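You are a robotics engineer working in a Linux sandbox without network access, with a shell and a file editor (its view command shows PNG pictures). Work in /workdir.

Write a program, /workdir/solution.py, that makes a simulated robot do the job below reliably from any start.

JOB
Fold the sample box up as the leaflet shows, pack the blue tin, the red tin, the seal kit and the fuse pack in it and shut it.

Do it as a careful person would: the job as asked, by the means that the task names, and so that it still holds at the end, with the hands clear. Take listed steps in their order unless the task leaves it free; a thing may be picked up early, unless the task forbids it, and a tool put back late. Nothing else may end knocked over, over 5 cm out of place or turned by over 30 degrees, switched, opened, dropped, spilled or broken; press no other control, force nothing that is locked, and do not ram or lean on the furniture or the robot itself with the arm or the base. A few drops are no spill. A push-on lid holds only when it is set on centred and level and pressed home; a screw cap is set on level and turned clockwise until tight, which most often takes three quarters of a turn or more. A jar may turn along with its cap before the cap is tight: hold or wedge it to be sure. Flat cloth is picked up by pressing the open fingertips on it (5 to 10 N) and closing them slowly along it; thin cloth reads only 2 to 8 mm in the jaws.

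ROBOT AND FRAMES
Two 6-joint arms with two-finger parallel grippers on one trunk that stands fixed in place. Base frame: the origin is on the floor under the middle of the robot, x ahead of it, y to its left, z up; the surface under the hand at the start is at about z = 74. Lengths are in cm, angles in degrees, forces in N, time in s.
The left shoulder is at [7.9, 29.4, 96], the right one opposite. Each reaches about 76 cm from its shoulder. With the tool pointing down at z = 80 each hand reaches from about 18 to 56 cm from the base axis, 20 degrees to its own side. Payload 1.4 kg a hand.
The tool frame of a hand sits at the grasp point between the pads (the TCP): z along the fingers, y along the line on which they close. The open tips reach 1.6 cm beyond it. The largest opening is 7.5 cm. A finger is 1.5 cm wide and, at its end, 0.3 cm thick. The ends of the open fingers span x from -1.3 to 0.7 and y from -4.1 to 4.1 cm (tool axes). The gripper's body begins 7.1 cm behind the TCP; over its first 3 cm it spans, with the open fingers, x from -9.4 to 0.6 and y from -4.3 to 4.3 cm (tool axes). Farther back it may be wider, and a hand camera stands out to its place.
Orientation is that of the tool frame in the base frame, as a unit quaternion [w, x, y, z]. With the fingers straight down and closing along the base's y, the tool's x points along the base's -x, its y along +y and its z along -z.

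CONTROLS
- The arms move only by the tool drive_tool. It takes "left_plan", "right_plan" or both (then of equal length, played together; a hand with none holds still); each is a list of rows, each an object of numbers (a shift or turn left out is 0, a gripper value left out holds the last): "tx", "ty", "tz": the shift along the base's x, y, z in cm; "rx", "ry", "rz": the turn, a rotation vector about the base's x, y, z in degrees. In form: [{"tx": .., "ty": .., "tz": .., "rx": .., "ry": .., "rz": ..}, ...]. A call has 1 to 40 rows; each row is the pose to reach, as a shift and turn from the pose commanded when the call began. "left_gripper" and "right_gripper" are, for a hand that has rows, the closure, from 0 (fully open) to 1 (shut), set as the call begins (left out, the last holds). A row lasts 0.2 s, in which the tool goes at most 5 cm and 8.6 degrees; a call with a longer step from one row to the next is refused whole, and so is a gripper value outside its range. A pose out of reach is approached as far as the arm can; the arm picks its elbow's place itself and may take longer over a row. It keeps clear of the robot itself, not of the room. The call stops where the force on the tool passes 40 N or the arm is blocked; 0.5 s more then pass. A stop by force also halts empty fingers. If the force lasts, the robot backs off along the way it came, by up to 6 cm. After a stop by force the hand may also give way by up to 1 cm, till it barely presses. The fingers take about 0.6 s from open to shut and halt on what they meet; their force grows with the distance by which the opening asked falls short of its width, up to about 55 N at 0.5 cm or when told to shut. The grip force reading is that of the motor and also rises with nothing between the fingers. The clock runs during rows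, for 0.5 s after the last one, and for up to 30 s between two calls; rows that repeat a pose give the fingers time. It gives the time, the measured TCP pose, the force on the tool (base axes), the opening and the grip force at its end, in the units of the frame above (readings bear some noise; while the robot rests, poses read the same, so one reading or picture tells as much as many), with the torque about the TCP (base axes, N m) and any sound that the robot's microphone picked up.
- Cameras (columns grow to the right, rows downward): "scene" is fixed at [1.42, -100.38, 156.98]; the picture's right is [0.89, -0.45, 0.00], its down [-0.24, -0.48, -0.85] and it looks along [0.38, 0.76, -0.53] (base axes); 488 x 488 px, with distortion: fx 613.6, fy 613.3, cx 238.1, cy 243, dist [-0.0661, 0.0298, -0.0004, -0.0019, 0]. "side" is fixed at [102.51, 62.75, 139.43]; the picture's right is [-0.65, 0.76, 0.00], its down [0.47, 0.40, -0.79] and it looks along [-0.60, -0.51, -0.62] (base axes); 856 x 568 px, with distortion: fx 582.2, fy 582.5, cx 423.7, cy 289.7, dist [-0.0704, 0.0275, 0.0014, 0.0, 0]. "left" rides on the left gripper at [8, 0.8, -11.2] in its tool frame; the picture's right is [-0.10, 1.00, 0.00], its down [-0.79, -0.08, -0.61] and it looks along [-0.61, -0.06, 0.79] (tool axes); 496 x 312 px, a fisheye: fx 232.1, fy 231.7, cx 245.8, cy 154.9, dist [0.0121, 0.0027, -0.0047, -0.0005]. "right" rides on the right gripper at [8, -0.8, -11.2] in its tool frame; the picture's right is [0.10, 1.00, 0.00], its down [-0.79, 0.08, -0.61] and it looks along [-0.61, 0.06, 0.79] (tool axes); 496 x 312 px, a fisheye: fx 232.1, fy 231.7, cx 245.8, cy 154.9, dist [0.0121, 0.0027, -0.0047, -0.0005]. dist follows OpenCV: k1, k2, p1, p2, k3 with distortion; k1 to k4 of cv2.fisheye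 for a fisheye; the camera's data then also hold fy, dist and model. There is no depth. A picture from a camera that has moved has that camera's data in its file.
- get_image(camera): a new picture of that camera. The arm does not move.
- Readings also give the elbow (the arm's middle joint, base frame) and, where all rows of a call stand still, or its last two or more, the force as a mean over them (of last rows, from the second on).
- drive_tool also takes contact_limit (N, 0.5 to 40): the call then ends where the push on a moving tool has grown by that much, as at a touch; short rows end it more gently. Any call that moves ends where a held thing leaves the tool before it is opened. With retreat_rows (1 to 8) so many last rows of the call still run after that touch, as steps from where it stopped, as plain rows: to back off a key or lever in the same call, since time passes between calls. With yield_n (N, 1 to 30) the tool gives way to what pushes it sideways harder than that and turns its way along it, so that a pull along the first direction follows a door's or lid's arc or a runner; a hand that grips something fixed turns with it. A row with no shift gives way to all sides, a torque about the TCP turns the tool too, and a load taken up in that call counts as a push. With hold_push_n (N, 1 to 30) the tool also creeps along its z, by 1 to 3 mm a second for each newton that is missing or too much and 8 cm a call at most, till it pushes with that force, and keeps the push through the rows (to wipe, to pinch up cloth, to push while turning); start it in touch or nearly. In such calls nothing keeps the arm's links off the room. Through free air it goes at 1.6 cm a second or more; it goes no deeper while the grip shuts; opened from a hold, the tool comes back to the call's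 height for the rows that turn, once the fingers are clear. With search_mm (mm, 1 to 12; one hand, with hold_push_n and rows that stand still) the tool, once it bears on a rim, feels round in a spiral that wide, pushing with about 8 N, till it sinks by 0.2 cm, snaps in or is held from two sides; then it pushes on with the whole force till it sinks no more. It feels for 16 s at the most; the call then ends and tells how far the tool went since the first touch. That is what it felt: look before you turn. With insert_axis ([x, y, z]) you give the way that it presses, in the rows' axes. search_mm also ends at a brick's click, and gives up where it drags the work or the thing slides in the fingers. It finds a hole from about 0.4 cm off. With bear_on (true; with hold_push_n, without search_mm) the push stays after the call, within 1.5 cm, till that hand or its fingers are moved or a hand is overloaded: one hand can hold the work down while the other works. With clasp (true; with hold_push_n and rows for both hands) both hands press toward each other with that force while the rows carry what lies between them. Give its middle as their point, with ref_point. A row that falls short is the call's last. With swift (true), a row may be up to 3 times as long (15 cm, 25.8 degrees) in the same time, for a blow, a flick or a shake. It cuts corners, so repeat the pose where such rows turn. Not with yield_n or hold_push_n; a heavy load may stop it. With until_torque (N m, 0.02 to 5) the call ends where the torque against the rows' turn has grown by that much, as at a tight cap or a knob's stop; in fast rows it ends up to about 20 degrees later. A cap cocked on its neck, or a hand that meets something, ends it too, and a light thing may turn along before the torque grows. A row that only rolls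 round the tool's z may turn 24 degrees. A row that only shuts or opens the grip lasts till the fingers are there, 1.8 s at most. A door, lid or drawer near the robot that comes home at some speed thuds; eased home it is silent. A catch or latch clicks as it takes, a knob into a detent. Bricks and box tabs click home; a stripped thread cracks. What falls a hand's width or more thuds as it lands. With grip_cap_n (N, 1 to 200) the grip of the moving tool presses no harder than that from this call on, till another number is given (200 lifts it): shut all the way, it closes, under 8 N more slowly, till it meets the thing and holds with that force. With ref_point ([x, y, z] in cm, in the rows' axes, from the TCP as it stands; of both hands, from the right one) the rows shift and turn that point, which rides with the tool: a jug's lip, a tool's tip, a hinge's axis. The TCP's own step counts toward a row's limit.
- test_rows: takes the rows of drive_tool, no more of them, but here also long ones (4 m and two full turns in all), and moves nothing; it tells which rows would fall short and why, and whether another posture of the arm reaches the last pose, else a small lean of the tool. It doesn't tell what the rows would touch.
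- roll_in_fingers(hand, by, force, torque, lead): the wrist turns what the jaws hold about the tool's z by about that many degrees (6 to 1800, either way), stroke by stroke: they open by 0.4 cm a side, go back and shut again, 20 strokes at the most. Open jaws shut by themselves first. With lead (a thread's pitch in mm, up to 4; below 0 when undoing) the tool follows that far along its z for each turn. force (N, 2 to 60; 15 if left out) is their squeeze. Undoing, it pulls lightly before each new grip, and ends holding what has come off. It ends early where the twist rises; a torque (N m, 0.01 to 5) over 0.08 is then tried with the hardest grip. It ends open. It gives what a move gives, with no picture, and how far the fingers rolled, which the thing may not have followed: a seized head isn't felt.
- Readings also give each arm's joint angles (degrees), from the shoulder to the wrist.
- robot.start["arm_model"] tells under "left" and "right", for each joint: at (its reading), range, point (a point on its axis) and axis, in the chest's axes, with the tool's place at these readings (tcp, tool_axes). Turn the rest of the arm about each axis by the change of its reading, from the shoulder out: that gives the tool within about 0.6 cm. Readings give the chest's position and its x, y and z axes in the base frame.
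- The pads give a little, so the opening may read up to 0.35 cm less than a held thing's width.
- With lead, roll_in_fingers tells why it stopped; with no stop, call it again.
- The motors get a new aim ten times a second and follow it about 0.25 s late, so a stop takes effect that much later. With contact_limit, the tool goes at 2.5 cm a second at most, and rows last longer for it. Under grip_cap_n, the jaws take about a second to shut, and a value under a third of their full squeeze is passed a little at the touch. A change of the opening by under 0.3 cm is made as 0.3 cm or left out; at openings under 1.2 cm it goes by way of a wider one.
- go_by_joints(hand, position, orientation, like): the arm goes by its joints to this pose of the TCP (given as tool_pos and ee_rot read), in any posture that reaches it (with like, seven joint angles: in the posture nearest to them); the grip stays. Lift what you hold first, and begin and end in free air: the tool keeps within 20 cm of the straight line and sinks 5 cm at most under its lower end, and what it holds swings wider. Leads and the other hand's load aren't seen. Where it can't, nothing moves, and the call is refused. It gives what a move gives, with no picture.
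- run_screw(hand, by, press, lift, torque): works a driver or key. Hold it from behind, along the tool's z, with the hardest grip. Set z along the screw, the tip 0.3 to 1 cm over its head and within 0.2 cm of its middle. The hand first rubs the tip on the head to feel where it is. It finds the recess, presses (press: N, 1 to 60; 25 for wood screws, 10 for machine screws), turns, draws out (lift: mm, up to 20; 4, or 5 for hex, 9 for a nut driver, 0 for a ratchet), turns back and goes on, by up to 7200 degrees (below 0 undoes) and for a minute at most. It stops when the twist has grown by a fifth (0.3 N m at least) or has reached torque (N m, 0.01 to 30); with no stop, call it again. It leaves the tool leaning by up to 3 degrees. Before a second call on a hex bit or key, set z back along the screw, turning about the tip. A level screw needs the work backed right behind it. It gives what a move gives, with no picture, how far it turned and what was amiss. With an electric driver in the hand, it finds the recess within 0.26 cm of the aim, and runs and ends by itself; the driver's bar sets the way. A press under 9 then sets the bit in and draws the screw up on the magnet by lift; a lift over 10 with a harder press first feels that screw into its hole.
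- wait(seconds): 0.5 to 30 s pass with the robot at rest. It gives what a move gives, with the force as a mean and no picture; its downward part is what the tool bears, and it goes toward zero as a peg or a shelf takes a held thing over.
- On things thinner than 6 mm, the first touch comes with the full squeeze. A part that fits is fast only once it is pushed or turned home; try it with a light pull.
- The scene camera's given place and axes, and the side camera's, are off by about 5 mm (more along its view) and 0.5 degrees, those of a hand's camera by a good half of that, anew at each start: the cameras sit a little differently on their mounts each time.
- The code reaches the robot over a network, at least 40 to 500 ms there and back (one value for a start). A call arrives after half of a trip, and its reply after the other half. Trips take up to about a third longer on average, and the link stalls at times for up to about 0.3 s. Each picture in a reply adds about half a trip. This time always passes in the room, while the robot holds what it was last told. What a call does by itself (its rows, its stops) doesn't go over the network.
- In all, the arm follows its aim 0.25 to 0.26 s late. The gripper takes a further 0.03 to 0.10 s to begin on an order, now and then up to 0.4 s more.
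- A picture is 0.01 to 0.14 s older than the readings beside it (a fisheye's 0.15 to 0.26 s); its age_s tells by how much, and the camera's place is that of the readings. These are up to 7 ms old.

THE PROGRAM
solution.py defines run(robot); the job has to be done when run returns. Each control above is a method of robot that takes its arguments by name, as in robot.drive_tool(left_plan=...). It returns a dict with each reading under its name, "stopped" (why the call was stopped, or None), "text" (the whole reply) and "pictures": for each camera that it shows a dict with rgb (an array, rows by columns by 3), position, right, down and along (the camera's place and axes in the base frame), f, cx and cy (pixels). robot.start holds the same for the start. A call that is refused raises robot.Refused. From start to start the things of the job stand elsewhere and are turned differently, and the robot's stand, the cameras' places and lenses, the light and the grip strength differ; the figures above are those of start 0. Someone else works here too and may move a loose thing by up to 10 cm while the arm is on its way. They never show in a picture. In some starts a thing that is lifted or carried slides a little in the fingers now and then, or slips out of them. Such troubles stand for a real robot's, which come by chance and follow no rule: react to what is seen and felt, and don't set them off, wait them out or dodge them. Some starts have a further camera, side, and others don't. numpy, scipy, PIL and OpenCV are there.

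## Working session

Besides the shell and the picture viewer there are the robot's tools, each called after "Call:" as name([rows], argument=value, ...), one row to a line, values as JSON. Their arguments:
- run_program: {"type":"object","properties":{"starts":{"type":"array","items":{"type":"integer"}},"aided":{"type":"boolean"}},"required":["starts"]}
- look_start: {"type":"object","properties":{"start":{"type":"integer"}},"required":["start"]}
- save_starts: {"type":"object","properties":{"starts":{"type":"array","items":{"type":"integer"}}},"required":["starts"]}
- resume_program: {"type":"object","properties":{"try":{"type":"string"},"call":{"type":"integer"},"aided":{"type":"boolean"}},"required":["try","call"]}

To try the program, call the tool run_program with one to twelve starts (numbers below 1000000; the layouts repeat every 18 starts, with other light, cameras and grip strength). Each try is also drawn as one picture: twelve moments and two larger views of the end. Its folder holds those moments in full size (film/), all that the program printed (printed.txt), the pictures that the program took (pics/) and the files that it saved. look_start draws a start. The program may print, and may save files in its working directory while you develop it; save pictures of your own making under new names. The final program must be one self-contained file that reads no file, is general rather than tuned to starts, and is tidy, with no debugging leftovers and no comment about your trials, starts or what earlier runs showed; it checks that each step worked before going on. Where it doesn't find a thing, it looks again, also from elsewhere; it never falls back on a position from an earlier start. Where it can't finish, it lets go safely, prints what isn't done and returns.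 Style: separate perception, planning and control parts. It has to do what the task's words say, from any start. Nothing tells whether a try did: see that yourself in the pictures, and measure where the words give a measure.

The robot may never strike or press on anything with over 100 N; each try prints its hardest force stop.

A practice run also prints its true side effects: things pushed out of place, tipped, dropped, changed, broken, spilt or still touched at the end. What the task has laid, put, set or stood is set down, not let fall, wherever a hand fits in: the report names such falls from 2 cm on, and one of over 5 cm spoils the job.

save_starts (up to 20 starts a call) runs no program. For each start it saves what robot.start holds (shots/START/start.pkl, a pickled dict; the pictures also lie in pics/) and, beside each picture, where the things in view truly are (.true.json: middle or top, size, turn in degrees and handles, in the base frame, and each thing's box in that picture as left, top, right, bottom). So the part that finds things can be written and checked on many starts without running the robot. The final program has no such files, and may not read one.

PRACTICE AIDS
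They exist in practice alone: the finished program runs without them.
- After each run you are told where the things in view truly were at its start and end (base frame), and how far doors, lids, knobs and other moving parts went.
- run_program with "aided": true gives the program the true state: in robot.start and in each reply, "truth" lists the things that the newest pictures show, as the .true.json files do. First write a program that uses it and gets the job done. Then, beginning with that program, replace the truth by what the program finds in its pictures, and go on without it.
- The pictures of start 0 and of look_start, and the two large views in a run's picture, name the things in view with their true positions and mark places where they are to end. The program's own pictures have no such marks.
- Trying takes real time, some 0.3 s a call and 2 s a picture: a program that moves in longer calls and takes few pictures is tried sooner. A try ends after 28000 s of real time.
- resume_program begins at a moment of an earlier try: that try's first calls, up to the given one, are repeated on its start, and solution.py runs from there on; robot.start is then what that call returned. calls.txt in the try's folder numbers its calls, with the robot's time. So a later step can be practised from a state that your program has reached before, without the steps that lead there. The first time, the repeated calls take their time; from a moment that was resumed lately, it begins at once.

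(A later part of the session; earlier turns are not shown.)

```bash
cd /workdir; sed -n 400,740p src/5_steps.py
```

```text
        if lifted() > 1.05:
            break
        bite(place, EDGES['inner'], 0)
        place.expect({'inner': place.box['inner'] + 5, 'top': place.box['top'] + 3})
    place.travel(arm, under(-22, 5), 7.4, 30)
    brace(place, place.back, 4.5, -V, 20, 33)
    arm.move(under(-21, 0.2, (0, -2)), under(-18.3, 0.2, (1, -2)), step=1.5)
    arm.move(arc(15, 8.7), arc(30, 8.3), step=1)
    arm.move(arc(50, 6.5), arc(70, 4.6), arc(88, 4.4), step=1.5)
    place.rig.wait(4)
    arm.move(arc(60, 4.4), under(-17, 3), under(-19, 8), under(-19, 8))
    place.expect({'front': 50})
    place.look(arm, creases=doubts(14, *flap))
    if place.box['front'] < 30:
        raise Trouble('the front wall does not stay up')


def roll_front(place):
    """Sweep the top and the inner wall over the ears and squeeze the inner wall against the front wall.

    The crease that breaks first takes most of the bend, so a first sweep close to the wall breaks that of the top.
    """
    arm = place.front

    def lead(v, z, push=(0, 0), slant=25, gap=OPEN):
        return astride(place.box, v, z, slant, gap / 2, push)

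    def sweep(radius, forces):
        for a, force in forces.items():
            arm.move(lead(radius * sin(a) - 0.45 * cos(a) - HALF_DEPTH, WALL + 0.15 + radius * cos(a),
                          vec(cos(a), -sin(a)) * force), step=0.5)

    if place.box['front'] < 30:
        raise_front(place)
    brace(place, place.back, 4.5, -V, 20, 33)
    if place.box['top'] + place.box['inner'] < 65:
        place.travel(arm, lead(-18, 8), OPEN)
        arm.move(lead(-13, 6), lead(-10, 6.7, (3, 0)), step=1.5)
        sweep(1.6, {0: 4, 15: 7, 30: 10, 45: 14, 60: 15, 70: 15})
        arm.move(lead(-9, 6.9), lead(-9.6, 7.9), step=0.7)
        sweep(3.1, {25: 0, 50: 2, 75: 5, 95: 8})
    else:
        place.travel(arm, lead(-12, 8, slant=50, gap=5.6), 5.6)
        arm.move(lead(-5.9, 7.5, (4, 0), 50, 5.6), lead(-5, 5.5, (3, -4), 30, 5.6), step=1)
    for v, z, push, slant, gap in ((-5.5, 3.8, (0, -10), 14, 5.6), (-5.5, 2.6, (0, -9), 6, 4.8), (-5.7, 1.1, (0, -7), 0, 4.3)):
        arm.move(lead(v, z, push, slant, gap), gap=gap, step=0.6, spin=4)
    arm.move(lead(-8.4, 1.1, (0, -3), 0, 1), gap=0, cap=30, step=0.5, spin=3)
    arm.grip(0)
    arm.grip(0, cap=60)
    place.expect({'front': 90, 'top': 75, 'inner': 105, **{side + ' side': 88 for side in SIDES}})
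    if not 0.5 < arm.gap < 1.4:
        raise Trouble('the inner wall does not lie against the front wall')


def click_home(place):
    """Pinch the doubled wall and bear down and outward, so that the inner wall creeps down till its tabs click home."""
    arm = place.front

    def pinch(z, down=0, out=0):
        return aim(place.box, vec(-1.5, FRONT_RIDGE, z), -Z, -U, push=vec(0, -out, -down), twist=-U * 0.02 * out)

    if arm.gap > 2:
        place.approach(arm, lambda box: front_way(box, z=10), 3)
        brace(place, place.back, 4.5, -V, 20, 33)
        arm.move(pinch(6), pinch(1.9), step=2)
    for cap, down, out in ((20, 27, 15), (26, 30, 15), (16, 28, 17), (34, 31, 15)):
        if place.rig.clicks >= 2:
            break
        arm.move(arm.pose(), gap=1.8)
        arm.move(pinch(1.9))
        arm.grip(0, rows=6, cap=cap)
        arm.move(pinch(1.3, down, out), step=0.7)
        for _ in range(8):
            if place.rig.clicks < 2:
                place.rig.wait(2.5)
        arm.move(pinch(1.4, 3))
    arm.move(arm.pose(), gap=2.2)
    arm.move(pinch(8))
    unbrace(place.back)
    if place.rig.clicks < 2:
        raise Trouble('the tabs do not click home')
    place.expect({'top': 80, 'inner': 100})


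def front_way(box, push=0, z=2.0):
    """The hand that holds the tray by its front wall."""
    return astride(box, FRONT_RIDGE, z, push=(0, -push))


def take_tray(place):
    arm = place.front
    if arm.gap < 1.4 and norm(arm.way.tip - front_way(place.box).tip) < 2:
        return
    place.approach(arm, lambda box: front_way(box, z=10), 3)
    arm.move(front_way(place.box, z=6), front_way(place.box), step=2)
    arm.grip(0, rows=3, cap=50)
    if not 0.5 < arm.gap < 1.4:
        raise Trouble('the front wall is not between the fingers')


def shift_tray(place, station):
    take_tray(place)
    goal = place.box.placed(*station)
    place.front.move(front_way(place.box, z=2.2), front_way(goal, z=2.2), front_way(goal), step=1.5, spin=3)
    place.box = goal


def lid_lookout(box):
    return aim(box, vec(-3, 33, 20), lean(25, -V), V)


def raise_lid(place):
    """Tip the tray to get a finger under the lid, and swing the lid and the back wall up."""
    arm, holder = place.back, place.front

    def under(v, z, push=(0, 0)):
        return astride(place.box, v, z, -45, 3.7, push, u=0)

    def arc(angle, radius):
        return under(HALF_DEPTH + radius * cos(angle), 0.15 + radius * sin(angle), slope(angle)[1][1:])

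    place.park(arm)
    shift_tray(place, FOR_LID)
    place.travel(arm, under(41, 8), 7.4)
    place.look(holder, arm)
    holder.move(front_way(place.box.but(tilt=14)), spin=3)
    arm.move(under(41, 4), under(38, 2), under(33, 3), step=2)
    holder.move(front_way(place.box, 12), spin=3)
    arm.move(arc(25, 24), arc(45, 23.5), arc(70, 23), arc(88, 23), arc(101, 23), step=2)
    place.rig.wait(4)
    arm.move(arc(80, 23), arc(60, 23), arc(35, 24), arc(35, 29), arc(45, 31), step=3)
    place.expect({'back': 36})
    place.look(arm, holder, creases=doubts(12, 'back', 'lid'))
    if place.box['back'] < 22:
        raise Trouble('the back wall does not stay up')


def crease_over(place, name, way_for, peak):
    """Pinch a panel of the lid and fold it over; way_for(angle, back, moment) gives the hand's way."""
    arm, angle = place.back, place.box[name]
    arm.move(way_for(angle, 3), way_for(angle), step=2)
    arm.grip(0, rows=4, cap=50)
    if not 0.08 < arm.gap < 0.7:
        raise Trouble(f'the {name} is not between the fingers')
    arm.move(*[way_for(a, 0, 0.2) for a in (*np.linspace(angle, peak, 7)[1:], peak)])
    place.rig.wait(3)
    rest = 0.645 * (peak - 13)
    arm.move(way_for((peak + rest) / 2, 0, 0.1), way_for(rest))
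    arm.grip(2.5)
    arm.move(way_for(rest, 4))
    place.expect({name: rest - 2})


def bend_wing(place, side):
    name, out, tilt = side + ' wing', U * SIDES[side], {'far': 15, 'near': 29}[side]
    arm, holder = place.back, place.front

    def way(angle, back=0, moment=0):
        box = place.box
        along, inner = slope(box['back'] + box['lid'])
        across = out * cos(angle) + inner * sin(angle)
        tip = on_lid(box['back'], box['back'] + box['lid'], 13.2 + back, -CARD / 2) + out * WING_CREASE + across * 2.7
        clear = np.clip(0.26 * (angle - 90), 0, 18)
        return aim(box, tip, -along * cos(clear) - across * sin(clear), -across, twist=np.cross(out, inner) * moment)

    shift_tray(place, FOR_WINGS)
    place.travel(arm, aim(place.box, vec(2 * SIDES[side], 39, 20), lean(35, -V), V), 6)
    holder.move(front_way(place.box.but(tilt=tilt), 4), spin=4)
    place.expect({'tilt': 0.92 * tilt, 'back': place.box['back'] + 0.07 * tilt})
    place.travel(arm, way(place.box[name], 6), 6)
    place.look(arm, holder, creases=doubts(6, 'back', name))
    crease_over(place, name, way, 160)
    place.travel(arm, aim(place.box.but(tilt=0), vec(2 * SIDES[side], 39, 20), lean(35, -V), V))
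    holder.move(front_way(place.box.but(tilt=0)), spin=4)
    place.expect({'tilt': 0})
    place.look(arm, holder, creases=doubts(12, 'back', name))
    if place.box[name] < 65:
        raise Trouble(f'the {name} does not stay bent')


def bend_flap(place):
    arm, holder = place.back, place.front

    def way(angle, back=0, moment=0):
        box = place.box
        rise = box['back'] + (20 - box['back']) * np.clip((angle - 15) / 85, 0, 1) * (moment > 0)
        across = slope(rise + box['lid'] + angle)[0]
        tip = on_lid(rise, rise + box['lid'], LID, -CARD / 2) + U + across * (1.4 + back)
        return aim(box, tip, -across, -U, twist=U * moment)

    shift_tray(place, FOR_PACKING)
    holder.move(front_way(place.box, 12))
    place.travel(arm, way(place.box['flap'], 7), 6)
    place.look(arm, holder, creases=doubts(6, 'back', 'flap'))
    crease_over(place, 'flap', way, 100)
    arm.move(way(place.box['flap'], 8))
    place.look(arm, holder, creases=doubts(12, 'back', 'flap'))
    if place.box['flap'] < 40:
        raise Trouble('the flap does not stay bent')
    holder.move(front_way(place.box))
    holder.grip(2.5)
    holder.move(front_way(place.box, z=9))
    for arm in place.arms:
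        place.park(arm)


def crease_lid(place):
    """Swing the lid nearly shut once, so that its crease takes a set."""
    arm, holder = place.back, place.front

    def stop(box, v, z):
        return astride(box, v, z, 45, u=0)

    def pushing(back, lid, along=15.3, off=0, push=1.2):
        return astride(place.box, *on_lid(back, lid, along, off)[1:], -45, 3.7, slope(lid)[1][1:] * push, u=0)

    place.approach(holder, lambda box: stop(box, -13, 7), 0, 45, creases=doubts(6, 'back', 'lid'))
    holder.move(stop(place.box, -9.6, 2.5))
    back, lid = place.box['back'], place.box['back'] + place.box['lid']
    place.travel(arm, pushing(back, lid, 24, 0, 0), 7.4)
    arm.move(pushing(back, lid, 21, 3, 0), pushing(back, lid, 15.3, 2.5, 0), step=2)
    arm.move(pushing(45, 48), pushing(60, 68), pushing(78, 90), step=2)
    arm.move(*[pushing(84, lid) for lid in (110, 130, 145, 158)], step=1.2)
    place.rig.wait(3)
    arm.move(pushing(80, 140), pushing(70, 115), pushing(55, 90), pushing(42, 70, 15.3, 2), step=2)
    arm.move(arm.way.shifted(place.box.frame()[0] @ vec(0, 10, 3)))
    place.expect({'back': 37, 'lid': 32})
    place.look(holder, arm, creases=doubts(12, 'back', 'lid'))
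    if place.box['lid'] < 15:
        raise Trouble('the lid takes no crease')


def shut_lid(place):
    """One hand brings the lid down while the other's shut fingers steer the flap in behind the front wall."""
    arm, guide = place.back, place.front

    def astride_lid(back, lid, push=3.5, slant=40, off=0):
        return astride(place.box, *on_lid(back, lid, 6, off)[1:], -slant, -3.7, slope(lid)[1][1:] * push, u=0)

    def horn(v, z, push=(0, 0), slant=-8):
        return astride(place.box, v, z, slant, 0, push, u=0)

    back, lid = place.box['back'], place.box['back'] + place.box['lid']
    place.travel(guide, astride(place.box, -13, 7, 45, u=0), 0, 45)
    guide.move(astride(place.box, -9.6, 2.5, 45, u=0))
    place.travel(arm, astride_lid(back, lid, 0, 55, 6), 7.4)
    arm.move(astride_lid(back, lid, 0, 55, 2))
    arm.move(astride_lid(back, lid, 0, 55), astride_lid(60, 110, slant=48), astride_lid(75, 135), astride_lid(90, 153), step=1.5)
    guide.move(horn(-13.5, 6.3))
    for v, push, slant in ((-10.5, (2, 0), -8), (-9.4, (4, -1), -8), (-7.3, (8, -1), -2)):
        guide.move(horn(v, 6.3, push, slant), step=0.7)
    for lid, push in ((162, 8), (168, 13), (174, 19)):
        arm.move(astride_lid(90, lid, push), step=0.5)
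    guide.move(horn(-10, 7.5))
    arm.move(astride_lid(90, 180, 20), step=0.7)
    guide.move(horn(-6.5, 9, slant=30), horn(-6.5, 5.2, (0, -10), 30), step=1.5)
    place.rig.wait(8)
    arm.move(astride_lid(85, 180, 0, off=4).shifted(place.box.frame()[0] @ V * 2))
    guide.move(horn(-7.5, 9, slant=30), horn(-12, 12, slant=30), step=1)
    arm.move(arm.way.shifted(place.box.frame()[0] @ vec(0, 8, 5)))
    place.expect({'back': 88, 'lid': 93, 'flap': 86, 'far wing': 88, 'near wing': 88})
    place.look(guide, arm, creases=doubts(12, 'back', 'lid'))
    for arm in place.arms:
        place.park(arm)
    if place.box['back'] + place.box['lid'] < 175:
        raise Trouble('the lid does not stay shut')


# --- the whole job -----------------------------------------------------------

def release(place, arm):
    """Free a hand gently and draw it back."""
    if arm.holding and arm.gap < 2:
        place.things.pop(arm.holding.name)
        arm.holding = None
    if arm.holding:
        set_aside(place, arm, cells_under(place.box.outlines()))
    if arm is place.front and place.box and place.box['tilt']:
        place.expect({'tilt': 0})
        arm.move(front_way(place.box), spin=4)
    pose, arm.bracing = arm.pose(), False
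    if place.room(arm).clearance(arm.balls()) < 2:
        arm.move(pose, gap=min(OPEN, arm.gap + 2) if arm.gap > 0.08 else None)
        backs = [way for way in (pose.backed(7), pose.shifted(Z * 7), pose.backed(4)) if arm.reaches(way)]
        arm.move(*backs[:1] or [pose], step=2)


def let_go(place):
    """Get both hands out of the way, as far as that can be done."""
    for action in (release, Workplace.park):
        for arm in (place.back, place.front):
            try:
                action(place, arm)
            except Trouble as trouble:
                print(f'the {arm.hand} hand is not clear yet: {trouble}')


Step = namedtuple('Step', 'name action arguments creases', defaults=((), ()))
FRONT, LID_CREASES = ['front', 'top', 'inner'], ['back', 'lid']
STEPS = [Step('find the box', calibrate),
         Step('find the things', take_stock),
         Step('make room', make_room),
         *[Step(f'raise the {side} side', raise_side, [side], [f'{side} side', f'{side} front ear', f'{side} back ear'])
           for side in ('near', 'far')],
         *[Step(f'fold the {end} ears in', fold_ears, [end], [f'{side} {end} ear' for side in SIDES]) for end in ENDS],
         Step('raise the front wall', raise_front, [], FRONT),
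         Step('roll the front wall over', roll_front, [], FRONT),
         Step('lock the tabs', click_home),
         Step('raise the lid', raise_lid, [], LID_CREASES),
         *[Step(f'bend the {side} wing', bend_wing, [side], ['back', f'{side} wing']) for side in SIDES],
         Step('bend the flap', bend_flap, [], ['back', 'flap']),
         *[Step(f'pack the {name}', pack, [name]) for name in THINGS],
         Step('crease the lid', crease_lid, [], LID_CREASES),
         Step('shut the lid', shut_lid, [], LID_CREASES)]


def attempt(place, step, tries=4):
    """Do a step; after a trouble let go, look what state the box is in and try again. Tells whether it is done."""
    for count in range(tries):
        try:
            if count and place.top is not None:
                place.look(*place.arms, creases=doubts(30, *step.creases))
            step.action(place, *step.arguments)
            return True
        except (Trouble, place.rig.robot.Refused) as trouble:
            print(f'{step.name}: {trouble}')
            let_go(place)
    return False


def run(robot):
    place = Workplace(robot)
    for index, step in enumerate(STEPS):
        if not attempt(place, step):
            print('Not done:', ', '.join(step.name for step in STEPS[index:]))
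            return
    print('The box is folded, packed and shut.')
```

```bash
cd /workdir; cat dev/harness.py; cat dev/s.sh dev/l.sh dev/l2.sh dev/c.sh dev/ed.py dev/dry.py
```

```text
import re,sys,glob,pickle,time,traceback,os,types
import numpy as np
job=types.ModuleType('job'); sys.modules['job']=job
SRC=''.join(open(p).read() for p in sorted(glob.glob('/workdir/src/*.py')))
open('job_src.py','w').write(SRC)
exec(compile(SRC,'job_src.py','exec'),job.__dict__)
from job import *
np.set_printoptions(precision=1,suppress=True,linewidth=200)
LOG=open('log.txt','a')
def log(*a): print(re.sub(r'\[ ','[',re.sub(r'\.(?=[ \]])','',re.sub(' +',' ',' '.join(map(str,a))))),file=LOG,flush=True)
NAMES={'front':'front wall','top':'wall top','inner':'inner wall','back':'back wall','lid':'lid','flap':'lid flap'}
class Spy:
    def __init__(s,r,n=0): s.r=r; s.start=r.start; s.n=n; s.truth={}; s.t=0; s.take(r.start); s.n=n; s.pics=0
    def take(s,r):
        s.n+=1; s.t=r.get('t',s.t)
        for t in r.get('truth',[]): s.truth[t['name']]=dict(t,n=s.n)
        return r
    def __getattr__(s,k):
        if k=='Refused': return s.r.Refused
        def f(**a):
            r=s.take(getattr(s.r,k)(**a)); s.pics+=k=='get_image'
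            if k in('drive_tool','wait'):
                extra=[l for l in r['text'].split('\n') if not l.startswith(('t:','left_','right_','chest','left joints','right joints','stops so'))]
                if extra: log('  TEXT',s.n,r['t'],[l.replace('hand out of reach, approached as far as the arm can','SHORT')[:170] for l in extra])
            if k=='test_rows' and('short' in r['text'] or VERB>2): log('  TEST',r['text'][:200].replace('\n',' '))
            return r
        return f
    def crease(s,c,mirror=1):
        if c not in NAMES:
            side,rest=c.split(' ',1); n=('right ' if (side=='far')==(mirror>0) else 'left ')+rest.replace('wing','lid wing')
        else: n=NAMES[c]
        t=s.truth.get('sample box '+n); return None if t is None else t['now']
VERB=1; SPY=None; PLACE=None
def tbox(place):
    b=SPY.truth['sample box']; box=Box.flat(*b['centre'][:2],b['yaw'])
    for c in CREASES: box[c]=SPY.crease(c,box.mirror) or 0.
    if b['tilt']>1:
        box['tilt']=b['tilt']; d=np.array(b['centre'])-box.world(Z*.15); box['x']+=d[0]; box['y']+=d[1]
    return box
def short(c): return ''.join(w[0] for w in c.split()) if ' ' in c else c
def state(place,only=None):
    if not SPY.truth: return ''
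    b=tbox(place); return f"({b['x']:.1f},{b['y']:.1f},{b['yaw']:.0f}"+(f",t{b['tilt']}" if b['tilt'] else '')+') '+' '.join(f'{short(c)} {b[c]:.0f}' for c in only or CREASES if abs(b.get(c,0))>.5)
def st(tag,arm=None,only=None):
    x=''
    if arm and SPY.truth:
        b=tbox(PLACE); F=-np.array(PLACE.rig.reply[arm.hand+'_ft_force'])@b.frame()[0]
        P=arm.pose(); x=f'{arm.hand[0]} {b.local(P.tip)} d{(P.tip-arm.way.tip)@b.frame()[0]} r{norm(turn_of(P.axes@arm.way.axes.T)):.0f} F{np.int32(np.round(F))} g{arm.gap:.2f}'
    log('  ',tag,x,state(PLACE,only).split(') ',1)[-1] if only and arm else state(PLACE,only))
job.st=st; job.log=log
_look=Workplace.look
def look(self,*arms,**k):
    before=self.box; n0=SPY.n; t0=time.time(); views=[]; ov=self.view
    self.view=lambda *a,**kk:(views.append(ov(*a,**kk)),views[-1])[1]
    try: fit=_look(self,*arms,**k)
    finally: del self.view
    b=self.box; cr=k.get('creases') or ()
    if SPY.truth:
        t=tbox(self); e=(t.world(NONE)-b.world(NONE))@t.frame()[0]
        if cr or norm(e-getattr(self,'e0',0))>.35 or fit.support<.6 or VERB>1: log(f" look {SPY.n} v{len(views)} s{fit.support:.2f} e({e[0]:.1f},{e[1]:.1f},{wrap(t['yaw']-b['yaw']):.0f}) at({t['x']:.1f},{t['y']:.1f},{t['yaw']:.0f})",*[f'{short(c)} {b[c]:.0f}/{t[c]:.0f}' for c in cr])
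        self.e0=e
    else:
        t=None
        if cr or fit.support<.6: log(f" look {SPY.n} v{len(views)} s{fit.support:.2f} at({b['x']:.1f},{b['y']:.1f},{b['yaw']:.0f})",*[f'{short(c)} {b[c]:.0f}' for c in cr])
    os.makedirs('looks',exist_ok=True)
    pickle.dump(dict(before=dict(before),after=dict(b),truth=t and dict(t),k=k,n=(n0,SPY.n),cams=[(v.position,v.axes,v.slack,v.raw) for v in views]),open(f'looks/{SPY.n}.pkl','wb'))
    return fit
Workplace.look=look
_vi=View.__init__
def vi(s,p,slack): _vi(s,p,slack); s.raw={k:(cv2.imencode('.jpg',v[...,::-1],[1,95])[1] if k=='rgb' else v) for k,v in p.items()}
View.__init__=vi
Rig.__getstate__=lambda s:{k:v for k,v in s.__dict__.items() if k!='robot'}
def wrapf(name,after):
    f=getattr(job,name)
    def g(*a,**k):
        r=f(*a,**k); after(r,*a,**k); return r
    setattr(job,name,g)
wrapf('fit_arms',lambda r,*a:log(' calib',r[0][:,0],r[0][:,1].round(2).tolist(),'misfit %.2f'%r[2],[len(s) for s in a[1]]))
TRACE=()
ONLY={'sweep':['front','top','inner','far front ear','near front ear','far side'],'bite':['far side','near side','top','inner'],'roll_front':['front','top','inner','far front ear','near front ear','far side'],'raise_front':['front','top','inner'],'click_home':['front','top','inner'],'crease_over':['back','lid','flap','far wing','near wing']}
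def traced(name):
    f=getattr(Rig,name)
    def g(s,*a,**k):
        try: return f(s,*a,**k)
        finally:
            fr=[x for x in traceback.extract_stack() if x.filename=='job_src.py' and x.name not in('move','grip','play','both')][-1]
            if SPY.truth and (fr.name in TRACE or name=='wait' and fr.name in('bite','crease_over')):
                arm=list(a[0])[0] if name=='play' else s.last
                st(f'{SPY.n} L{fr.lineno}',arm,ONLY.get(fr.name) or ([c for c in CREASES if 'ear' in c.split() or 'side' in c] if 'ear' in fr.name else ['back','lid','flap']))
            if name=='play': s.last=list(a[0])[0]
    setattr(Rig,name,g)
traced('play'); traced('wait')
def thing_err(n,t):
    x=SPY.truth.get(n)
    return f'{n} {t.foot[:2]}'+(f" e{np.array(x['centre'][:2])-t.foot[:2]} {0 if t.kind.round else wrap(2*(x['yaw']-t['yaw']))/2:.0f}" if x else '')
wrapf('look_closely',lambda r,p,arm,n:log(' close',r,n in p.things and thing_err(n,p.things[n])))
wrapf('pick',lambda r,p,n,*a,**k:log(' pick',n,r and (r.arm.hand,round(r.heading),r.slant,r.arm.gap)))
wrapf('set_down',lambda r,p,a,foot,h:log(' set',*[thing_err(n,t) for n,t in p.things.items() if norm(t.foot-foot)<.1]))
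def fix(place,u=.3,v=.4):
    t=tbox(place); p=t.world(vec(-u,-v,0)); place.box=place.box.but(x=p[0],y=p[1])
def go(robot,src=None,first=0,last=99,verb=1,retry=False,trace=(),pre=None):
    """src: try folder holding the checkpoint made after step first-1"""
    global SPY,VERB,PLACE,TRACE; VERB=verb; TRACE=trace
    if src:
        place,n,truth=pickle.load(open(f'/workdir/runs/{src}/ck{first}.pkl','rb')); SPY=Spy(robot,n); SPY.truth={**truth,**SPY.truth}; place.rig.robot=SPY
        pickle.dump((place,n,truth),open(f'ck{first}.pkl','wb'))
    else: SPY=Spy(robot); place=Workplace(SPY)
    PLACE=place
    for a in place.arms:
        if not hasattr(a,'bracing'): a.bracing=bool(a is place.back and a.way.force.any())
    if pre: exec(pre,globals(),{'place':place})
    job.print=lambda *a:(log('PRINT',SPY.n,*a,state(place)),[st(x.hand,x,['x']) for x in place.arms if SPY.truth and x.way.position[2]<90],print(*a))
    for i,step in enumerate(job.STEPS):
        name,fn,args=step[:3]
        if not first<=i<=last: continue
        t0=time.time(); c0=time.process_time()
        try:
            if not retry: fn(place,*args)
            elif not job.attempt(place,step,retry): raise Trouble('gave up')
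        except Exception as e:
            log('FAIL',i,name,'n',SPY.n,repr(e),state(place)); log(''.join(traceback.format_tb(e.__traceback__)[-3:])[-700:] if not isinstance(e,Trouble) else [f'{f.name}:{f.lineno}' for f in traceback.extract_tb(e.__traceback__)[1:]])
            for c in list(place.fixed)+['left','right']: SPY.get_image(camera=c)
            print('FAIL',name); return place
        pickle.dump((place,SPY.n,SPY.truth),open(f'ck{i+1}.pkl','wb'))
        log(f'== ck{i+1} n{SPY.n} t{SPY.t:.0f} ({time.time()-t0:.0f}s cpu{time.process_time()-c0:.0f}) {name}',state(place))
        if name=='find the things': log('  ',[thing_err(n,t) for n,t in place.things.items()],'edge',place.edge)
    return place
printf "import sys; sys.path.insert(0,'/workdir/dev')\nfrom harness import go\ndef run(robot):\n    go(robot,$1)\n" > /workdir/solution.py
for d in $(ls -d /workdir/runs/* | tail -${2:-1}); do echo "## $(basename $d)"; grep -v "${3:-zzzz}" $d/log.txt | cut -c1-${1:-220}; done
sh /workdir/dev/l.sh 135 ${1:-1} "$2" | sed -E 's/ffe (-?[0-9]+) nfe (-?[0-9]+) fs/e\1,\2 s/; s/ r[0-9]+ / /; s/front (-?[0-9])/f\1/; s/top (-?[0-9])/t\1/; s/inner (-?[0-9])/i\1/; s/ \([0-9]+s cpu[0-9]+\)//; s/stopped in row [0-9]+ //; s/; the commanded.*//'
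# compact log: c.sh run from_pattern to_pattern [max lines]
sed -n "/${2:-.}/,/${3:-zzzz}/p" /workdir/runs/$1*/log.txt | grep -v "^   press\|^   squeeze" | sed -E 's/ +/ /g; s/\[ /[/g; s/\. / /g; s/\.\]/]/g; s/stopped in row [0-9]+ //; s/; the commanded pose is now the measured one//; s/ \(the readings are from after the stop\)//; s/ \([0-9]+s cpu[0-9]+\)//; s/rot \[[^]]*\] //' | cut -c1-150 | head -${4:-60}
def sub(p,*pairs):
    p='/workdir/src/'+{1:'1_model',2:'2_perception',3:'3_planning',4:'4_control',5:'5_steps'}[p]+'.py'
    s=open(p).read()
    for a,b in zip(pairs[::2],pairs[1::2]):
        if isinstance(a,tuple):
            i=s.index(a[0]); j=s.index(a[1],i) if a[1] else len(s); s=s[:i]+b+s[j:]
        else:
            assert a in s,a
            s=s.replace(a,b)
    open(p,'w').write(s)
import sys,time; sys.path.insert(0,'/workdir/dev')
import harness
from harness import *
REC=[]
def mock(place):
    def play(plans,gap=None,cap=None):
        rig=place.rig; rig.reply=dict(rig.reply); st=traceback.extract_stack()
        f=[x for x in st if x.filename=='job_src.py' and x.name not in('move','grip','play','both','travel','approach')][-1]; tr=any(x.name=='travel' for x in st)
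        for arm,rows in plans.items():
            other=[a for a in place.arms if a is not arm][0].balls()
            g=arm.gap if gap is None else gap
            for r in rows:
                b=arm.chain.balls(arm.chain.solve(r.command)[0],g)
                REC.append((f.name,f.lineno,arm.hand[0],tr,arm.chain.margin(r.way),(norm(b[:,None,:3]-other[:,:3])-b[:,3:]-other[:,3]).min()))
            arm.command,arm.way=rows[-1]; w=arm.chain.way(arm.chain.drive(arm.way)[0]); q=Rotation.from_matrix(w.axes).as_quat()
            rig.reply[arm.hand+'_tool_pos']=list(w.position); rig.reply[arm.hand+'_ee_rot']=[q[3],*q[:3]]
            if gap is not None: rig.reply[arm.hand+'_finger_gap']=gap if gap>0 else {'roll_front':.9,'take_tray':.9,'click_home':.9}.get(f.name,.21)
        if f.name=='click_home' and gap==0: rig.clicks=2
    place.rig.play=play; place.rig.wait=lambda s:0; place.look=lambda *a,**k:0
    for a in place.arms: a.allows=lambda r:True
def run(place,fn,*args):
    REC.clear(); t=time.time(); err=''
    try: fn(place,*args)
    except Trouble as e: err=str(e)+str([f.lineno for f in traceback.extract_tb(e.__traceback__)[1:]])
    w=[r for r in REC if not r[3]] or REC or [('',0,'',0,99,99)]; m=min(w,key=lambda r:r[4]); o=min(w,key=lambda r:r[5])
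    return f'{m[4]:.0f}@{m[2]}{m[1]} arms {o[5]:.0f}@{o[1]} rows {sum(r[3] for r in REC)} {err}'
def load(src,k):
    place=pickle.load(open(f'/workdir/runs/{src}/ck{k}.pkl','rb'))[0]; mock(place); return place
```

```bash
cd /workdir; cat runs/093_start0/log.txt | cut -c1-170 | head -90
```

```text
 calib [[-0.3 -0.2 -0.6 2 1.9 -1.1]
 [0.8 -1.2 0.6 -0.5 0.6 1.4]] [[-0.27, 0.28, 0.12, -0.5, 0.55, -0.09], [0.08, 0.23, 0.47, -0.01, 0.24, 0.01]] misfit 0.83 [5, 5]
== ck1 n48 t61 (48s cpu7) find the box (46.0,0.4,6) 
== ck2 n62 t74 (11s cpu3) find the things (46.0,0.4,6) 
 ['blue tin [53.7 -25.8] e[0.7 0.9] 0', 'red tin [53.8 -39.9] e[0.6 1 ] 0', 'seal kit [34.6 40.3] e[0.1 0.2] -1', 'fuse pack [63.1 46.1] e[0.1 0.6] 0'] edge 26.0
 close True seal kit [34.7 40.3] e[0 0.2] 0
 pick seal kit ('left', 224, 0, 4.5)
 set seal kit [34 44] e[0 0.2] -0
== ck3 n75 t96 (14s cpu0) make room (46.0,0.4,6) 
 look 80 v1 s0.86 e(0.5,0.1,1) at(46.0,0.4,6)
 look 105 v3 s0.84 e(0.4,0.3,1) at(39.0,-3.7,1) ns 1/0
 110 L1514 r [-11.3 -5.5 1.9] d[-0.2 -0.4 0.3] r1 F[5 1 -25] g6.09 ns 40
 look 116 v3 s0.84 e(0.4,0.4,1) at(39.0,-3.7,1) ns 19/19
 121 L1514 r [-11.9 -6.1 2.1] d[-0.9 -0.7 0.3] r2 F[4 1 -24] g4.47 ns 64
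 look 127 v3 s0.84 e(0.2,0.4,0) at(39.5,-3.6,1) ns 31/33
 TEXT 133 193.4 ['stopped in row 3 (right hand): the held thing left the tool; the commanded pose is now the measured one']
 135 L1514 r [-9.7 -5.8 0.9] d[-1.3 -0.6 0.3] r3 F[5 0 -29] g0.85 ns 126
 look 141 v3 s0.84 e(0.2,0.5,1) at(40.2,-3.9,0) ns 68/71 nfe -5/-1 nbe -2/-1
 149 L1514 r [-7.1 -5.9 1.1] d[-1.4 -0.4 0.3] r4 F[2 -2 -28] g1.54 ns 157
 look 155 v3 s0.88 e(0.4,0.2,1) at(40.0,-3.9,0) ns 90/91 nfe -33/-33 nbe -33/-33
== ck4 n155 t225 (135s cpu5) raise the near side (40.0,-3.9,0) ns 91 nfe -33 nbe -33
 look 184 v3 s0.74 e(0.5,0.4,1) at(35.7,-3.7,-4) fs -0/0
 189 L1514 r [10.7 -5.1 0.7] d[1 0.4 -0.2] r3 F[0 -1 -28] g3.54 ns 91
 look 196 v3 s0.75 e(0.4,0.4,1) at(35.7,-3.7,-4) fs -0/0
 201 L1514 r [10.6 -5 0.6] d[0.9 0.5 -0.4] r3 F[0 0 -27] g3.65 fs 4 ns 91
 look 208 v3 s0.72 e(0.6,0.5,1) at(35.8,-3.7,-4) fs 3/4
 213 L1514 r [11 -5.1 0.9] d[1.4 0.4 -0 ] r4 F[-2 0 -28] g5.17 fs 25 ns 91
 look 220 v3 s0.74 e(0.6,0.5,1) at(35.8,-3.7,-4) fs 8/9
 225 L1514 r [10.8 -5.2 1.6] d[1.4 0.4 0.3] r4 F[-2 0 -28] g4.94 fs 43 ns 91
 look 231 v3 s0.74 e(0.5,0.5,1) at(35.8,-3.7,-4) fs 19/20
 236 L1514 r [10.6 -4.9 1.6] d[1.7 0.8 0.3] r5 F[0 1 -27] g3.02 fs 13 ns 91
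 look 242 v3 s0.70 e(0.5,0.5,1) at(35.9,-3.6,-4) fs 13/16
 247 L1514 r [10.7 -4.8 1 ] d[1.8 0.7 0.2] r4 F[-2 -3 -27] g3.04 fs 8 ns 91
 look 253 v3 s0.72 e(0.4,0.5,1) at(35.8,-3.6,-4) fs 12/15
 258 L1514 r [10.7 -4.9 1.1] d[1.6 0.7 0.2] r4 F[-1 -3 -26] g3.08 fs 7 ns 91
 look 264 v3 s0.70 e(0.4,0.5,1) at(35.8,-3.6,-4) fs 12/14
 269 L1514 r [10.8 -5 1.6] d[1.4 0.7 0.1] r4 F[0 1 -29] g4.38 fs 53 ns 91
 look 275 v3 s0.74 e(0.5,0.5,1) at(35.8,-3.6,-4) fs 18/21
 280 L1514 r [10.8 -4.8 1.8] d[1.9 0.8 0.4] r5 F[-1 1 -28] g4.43 fs 48 ns 91
 look 286 v3 s0.73 e(0.4,0.5,1) at(35.8,-3.6,-4) fs 19/21
 291 L1514 r [11 -4.9 1.8] d[1.9 0.6 0.4] r5 F[-2 1 -28] g4.35 fs 39 ns 91
 look 297 v3 s0.73 e(0.5,0.5,1) at(35.8,-3.5,-4) fs 17/20
 302 L1514 r [10.9 -5 1.8] d[1.9 0.7 0.5] r4 F[-2 0 -27] g4.42 fs 43 ns 91
PRINT 304 raise the far side: the far side does not stay up (35.8,-3.5,-4) front 1 fs 20 fw 1 ns 91 nfe -33 nbe -33
 right r [12.2 -5.6 6.5] d[1.2 0 -1.7] r4 F[1 0 3] g7.50 x 36
 left l [-0.7 21.7 12.9] d[0.2 0.2 -0.1] r0 F[0 0 0] g0.04 x 36
 look 312 v3 s0.83 e(0.4,0.5,1) at(35.8,-3.5,-4) fs 18/20 ffe -1/0 fbe -1/0
 look 320 v3 s0.73 e(0.5,0.5,1) at(35.8,-3.5,-4) fs 18/20
 325 L1514 r [10.8 -5 1.7] d[1.8 0.6 0.3] r4 F[-1 0 -28] g4.41 fs 54 ns 90
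 look 331 v3 s0.70 e(0.4,0.5,1) at(35.8,-3.5,-4) fs 27/28
 337 L1514 r [10.3 -5 1.5] d[2.1 0.6 0.5] r5 F[-2 2 -28] g3.95 fs 70 ns 90
 look 343 v3 s0.70 e(0.4,0.5,1) at(35.8,-3.5,-4) fs 37/37
 349 L1514 r [9.1 -4.9 0.8] d[1.8 0.7 0.1] r4 F[-2 1 -28] g1.22 fs 112 ns 90
 look 355 v3 s0.76 e(0.3,0.4,1) at(35.8,-3.5,-4) fs 65/64 ffe -1/0 fbe -1/0
 362 L1514 r [8.1 -4.5 1.1] d[2.2 1.1 0.3] r6 F[-1 1 -27] g1.46 fs 123 ns 90
 look 368 v3 s0.76 e(0.2,0.5,1) at(35.7,-3.4,-4) fs 73/71 ffe -1/0 fbe -0/0
 375 L1514 r [7.3 -4.8 1 ] d[1.9 0.7 0.2] r5 F[0 2 -27] g1.64 fs 128 ns 90
 look 381 v3 s0.75 e(0.3,0.4,0) at(35.7,-3.4,-5) fs 76/74 ffe -1/-0 fbe -0/0
 388 L1514 r [7.4 -4.8 1 ] d[1.8 0.7 0.2] r5 F[0 3 -27] g1.65 fs 128 ns 90
 look 394 v3 s0.78 e(0.2,0.5,0) at(35.6,-3.3,-5) fs 76/74 ffe -1/-0 fbe -0/0
 401 L1514 r [7.4 -4.8 1 ] d[1.9 0.8 0.2] r5 F[0 3 -27] g1.66 fs 127 ns 90
 look 407 v3 s0.75 e(0.3,0.5,0) at(35.6,-3.3,-5) fs 76/75 ffe -1/-0 fbe -0/0
 414 L1514 r [7.5 -4.9 1.1] d[1.9 0.7 0.3] r5 F[-1 1 -27] g1.71 fs 126 ns 90
 look 420 v3 s0.77 e(0.2,0.5,0) at(35.5,-3.2,-5) fs 76/75 ffe -1/-0 fbe -0/0
 427 L1514 r [7.5 -4.8 1.1] d[1.9 0.8 0.2] r5 F[-2 2 -28] g1.65 fs 126 ns 90
 look 433 v3 s0.76 e(0.3,0.5,1) at(35.5,-3.2,-5) fs 76/75 ffe -1/-0 fbe -0/0
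 440 L1514 r [7.6 -4.8 1.2] d[2 0.8 0.4] r5 F[-1 1 -27] g1.64 fs 126 ns 90
 look 446 v3 s0.73 e(0.2,0.5,1) at(35.4,-3.2,-5) fs 76/75 ffe -1/-0 fbe -0/0
 453 L1514 r [7.4 -4.9 1.2] d[1.9 0.8 0.4] r5 F[0 0 -28] g1.62 fs 128 ns 90
PRINT 455 raise the far side: the far side does not stay up (35.4,-3.1,-5) fs 75 fw 1 ns 90 nfe -33 nbe -33
 right r [10 -5.8 6.4] d[1.3 -0.2 -1.8] r4 F[1 0 2] g7.50 x 35
 left l [-0.8 21.3 12.9] d[-0 0.2 -0.1] r0 F[0 0 1] g0.02 x 35
FAIL 4 raise the far side n 460 Trouble('gave up') (35.4,-3.1,-5) fs 75 fw 1 ns 90 nfe -33 nbe -33
[]
```

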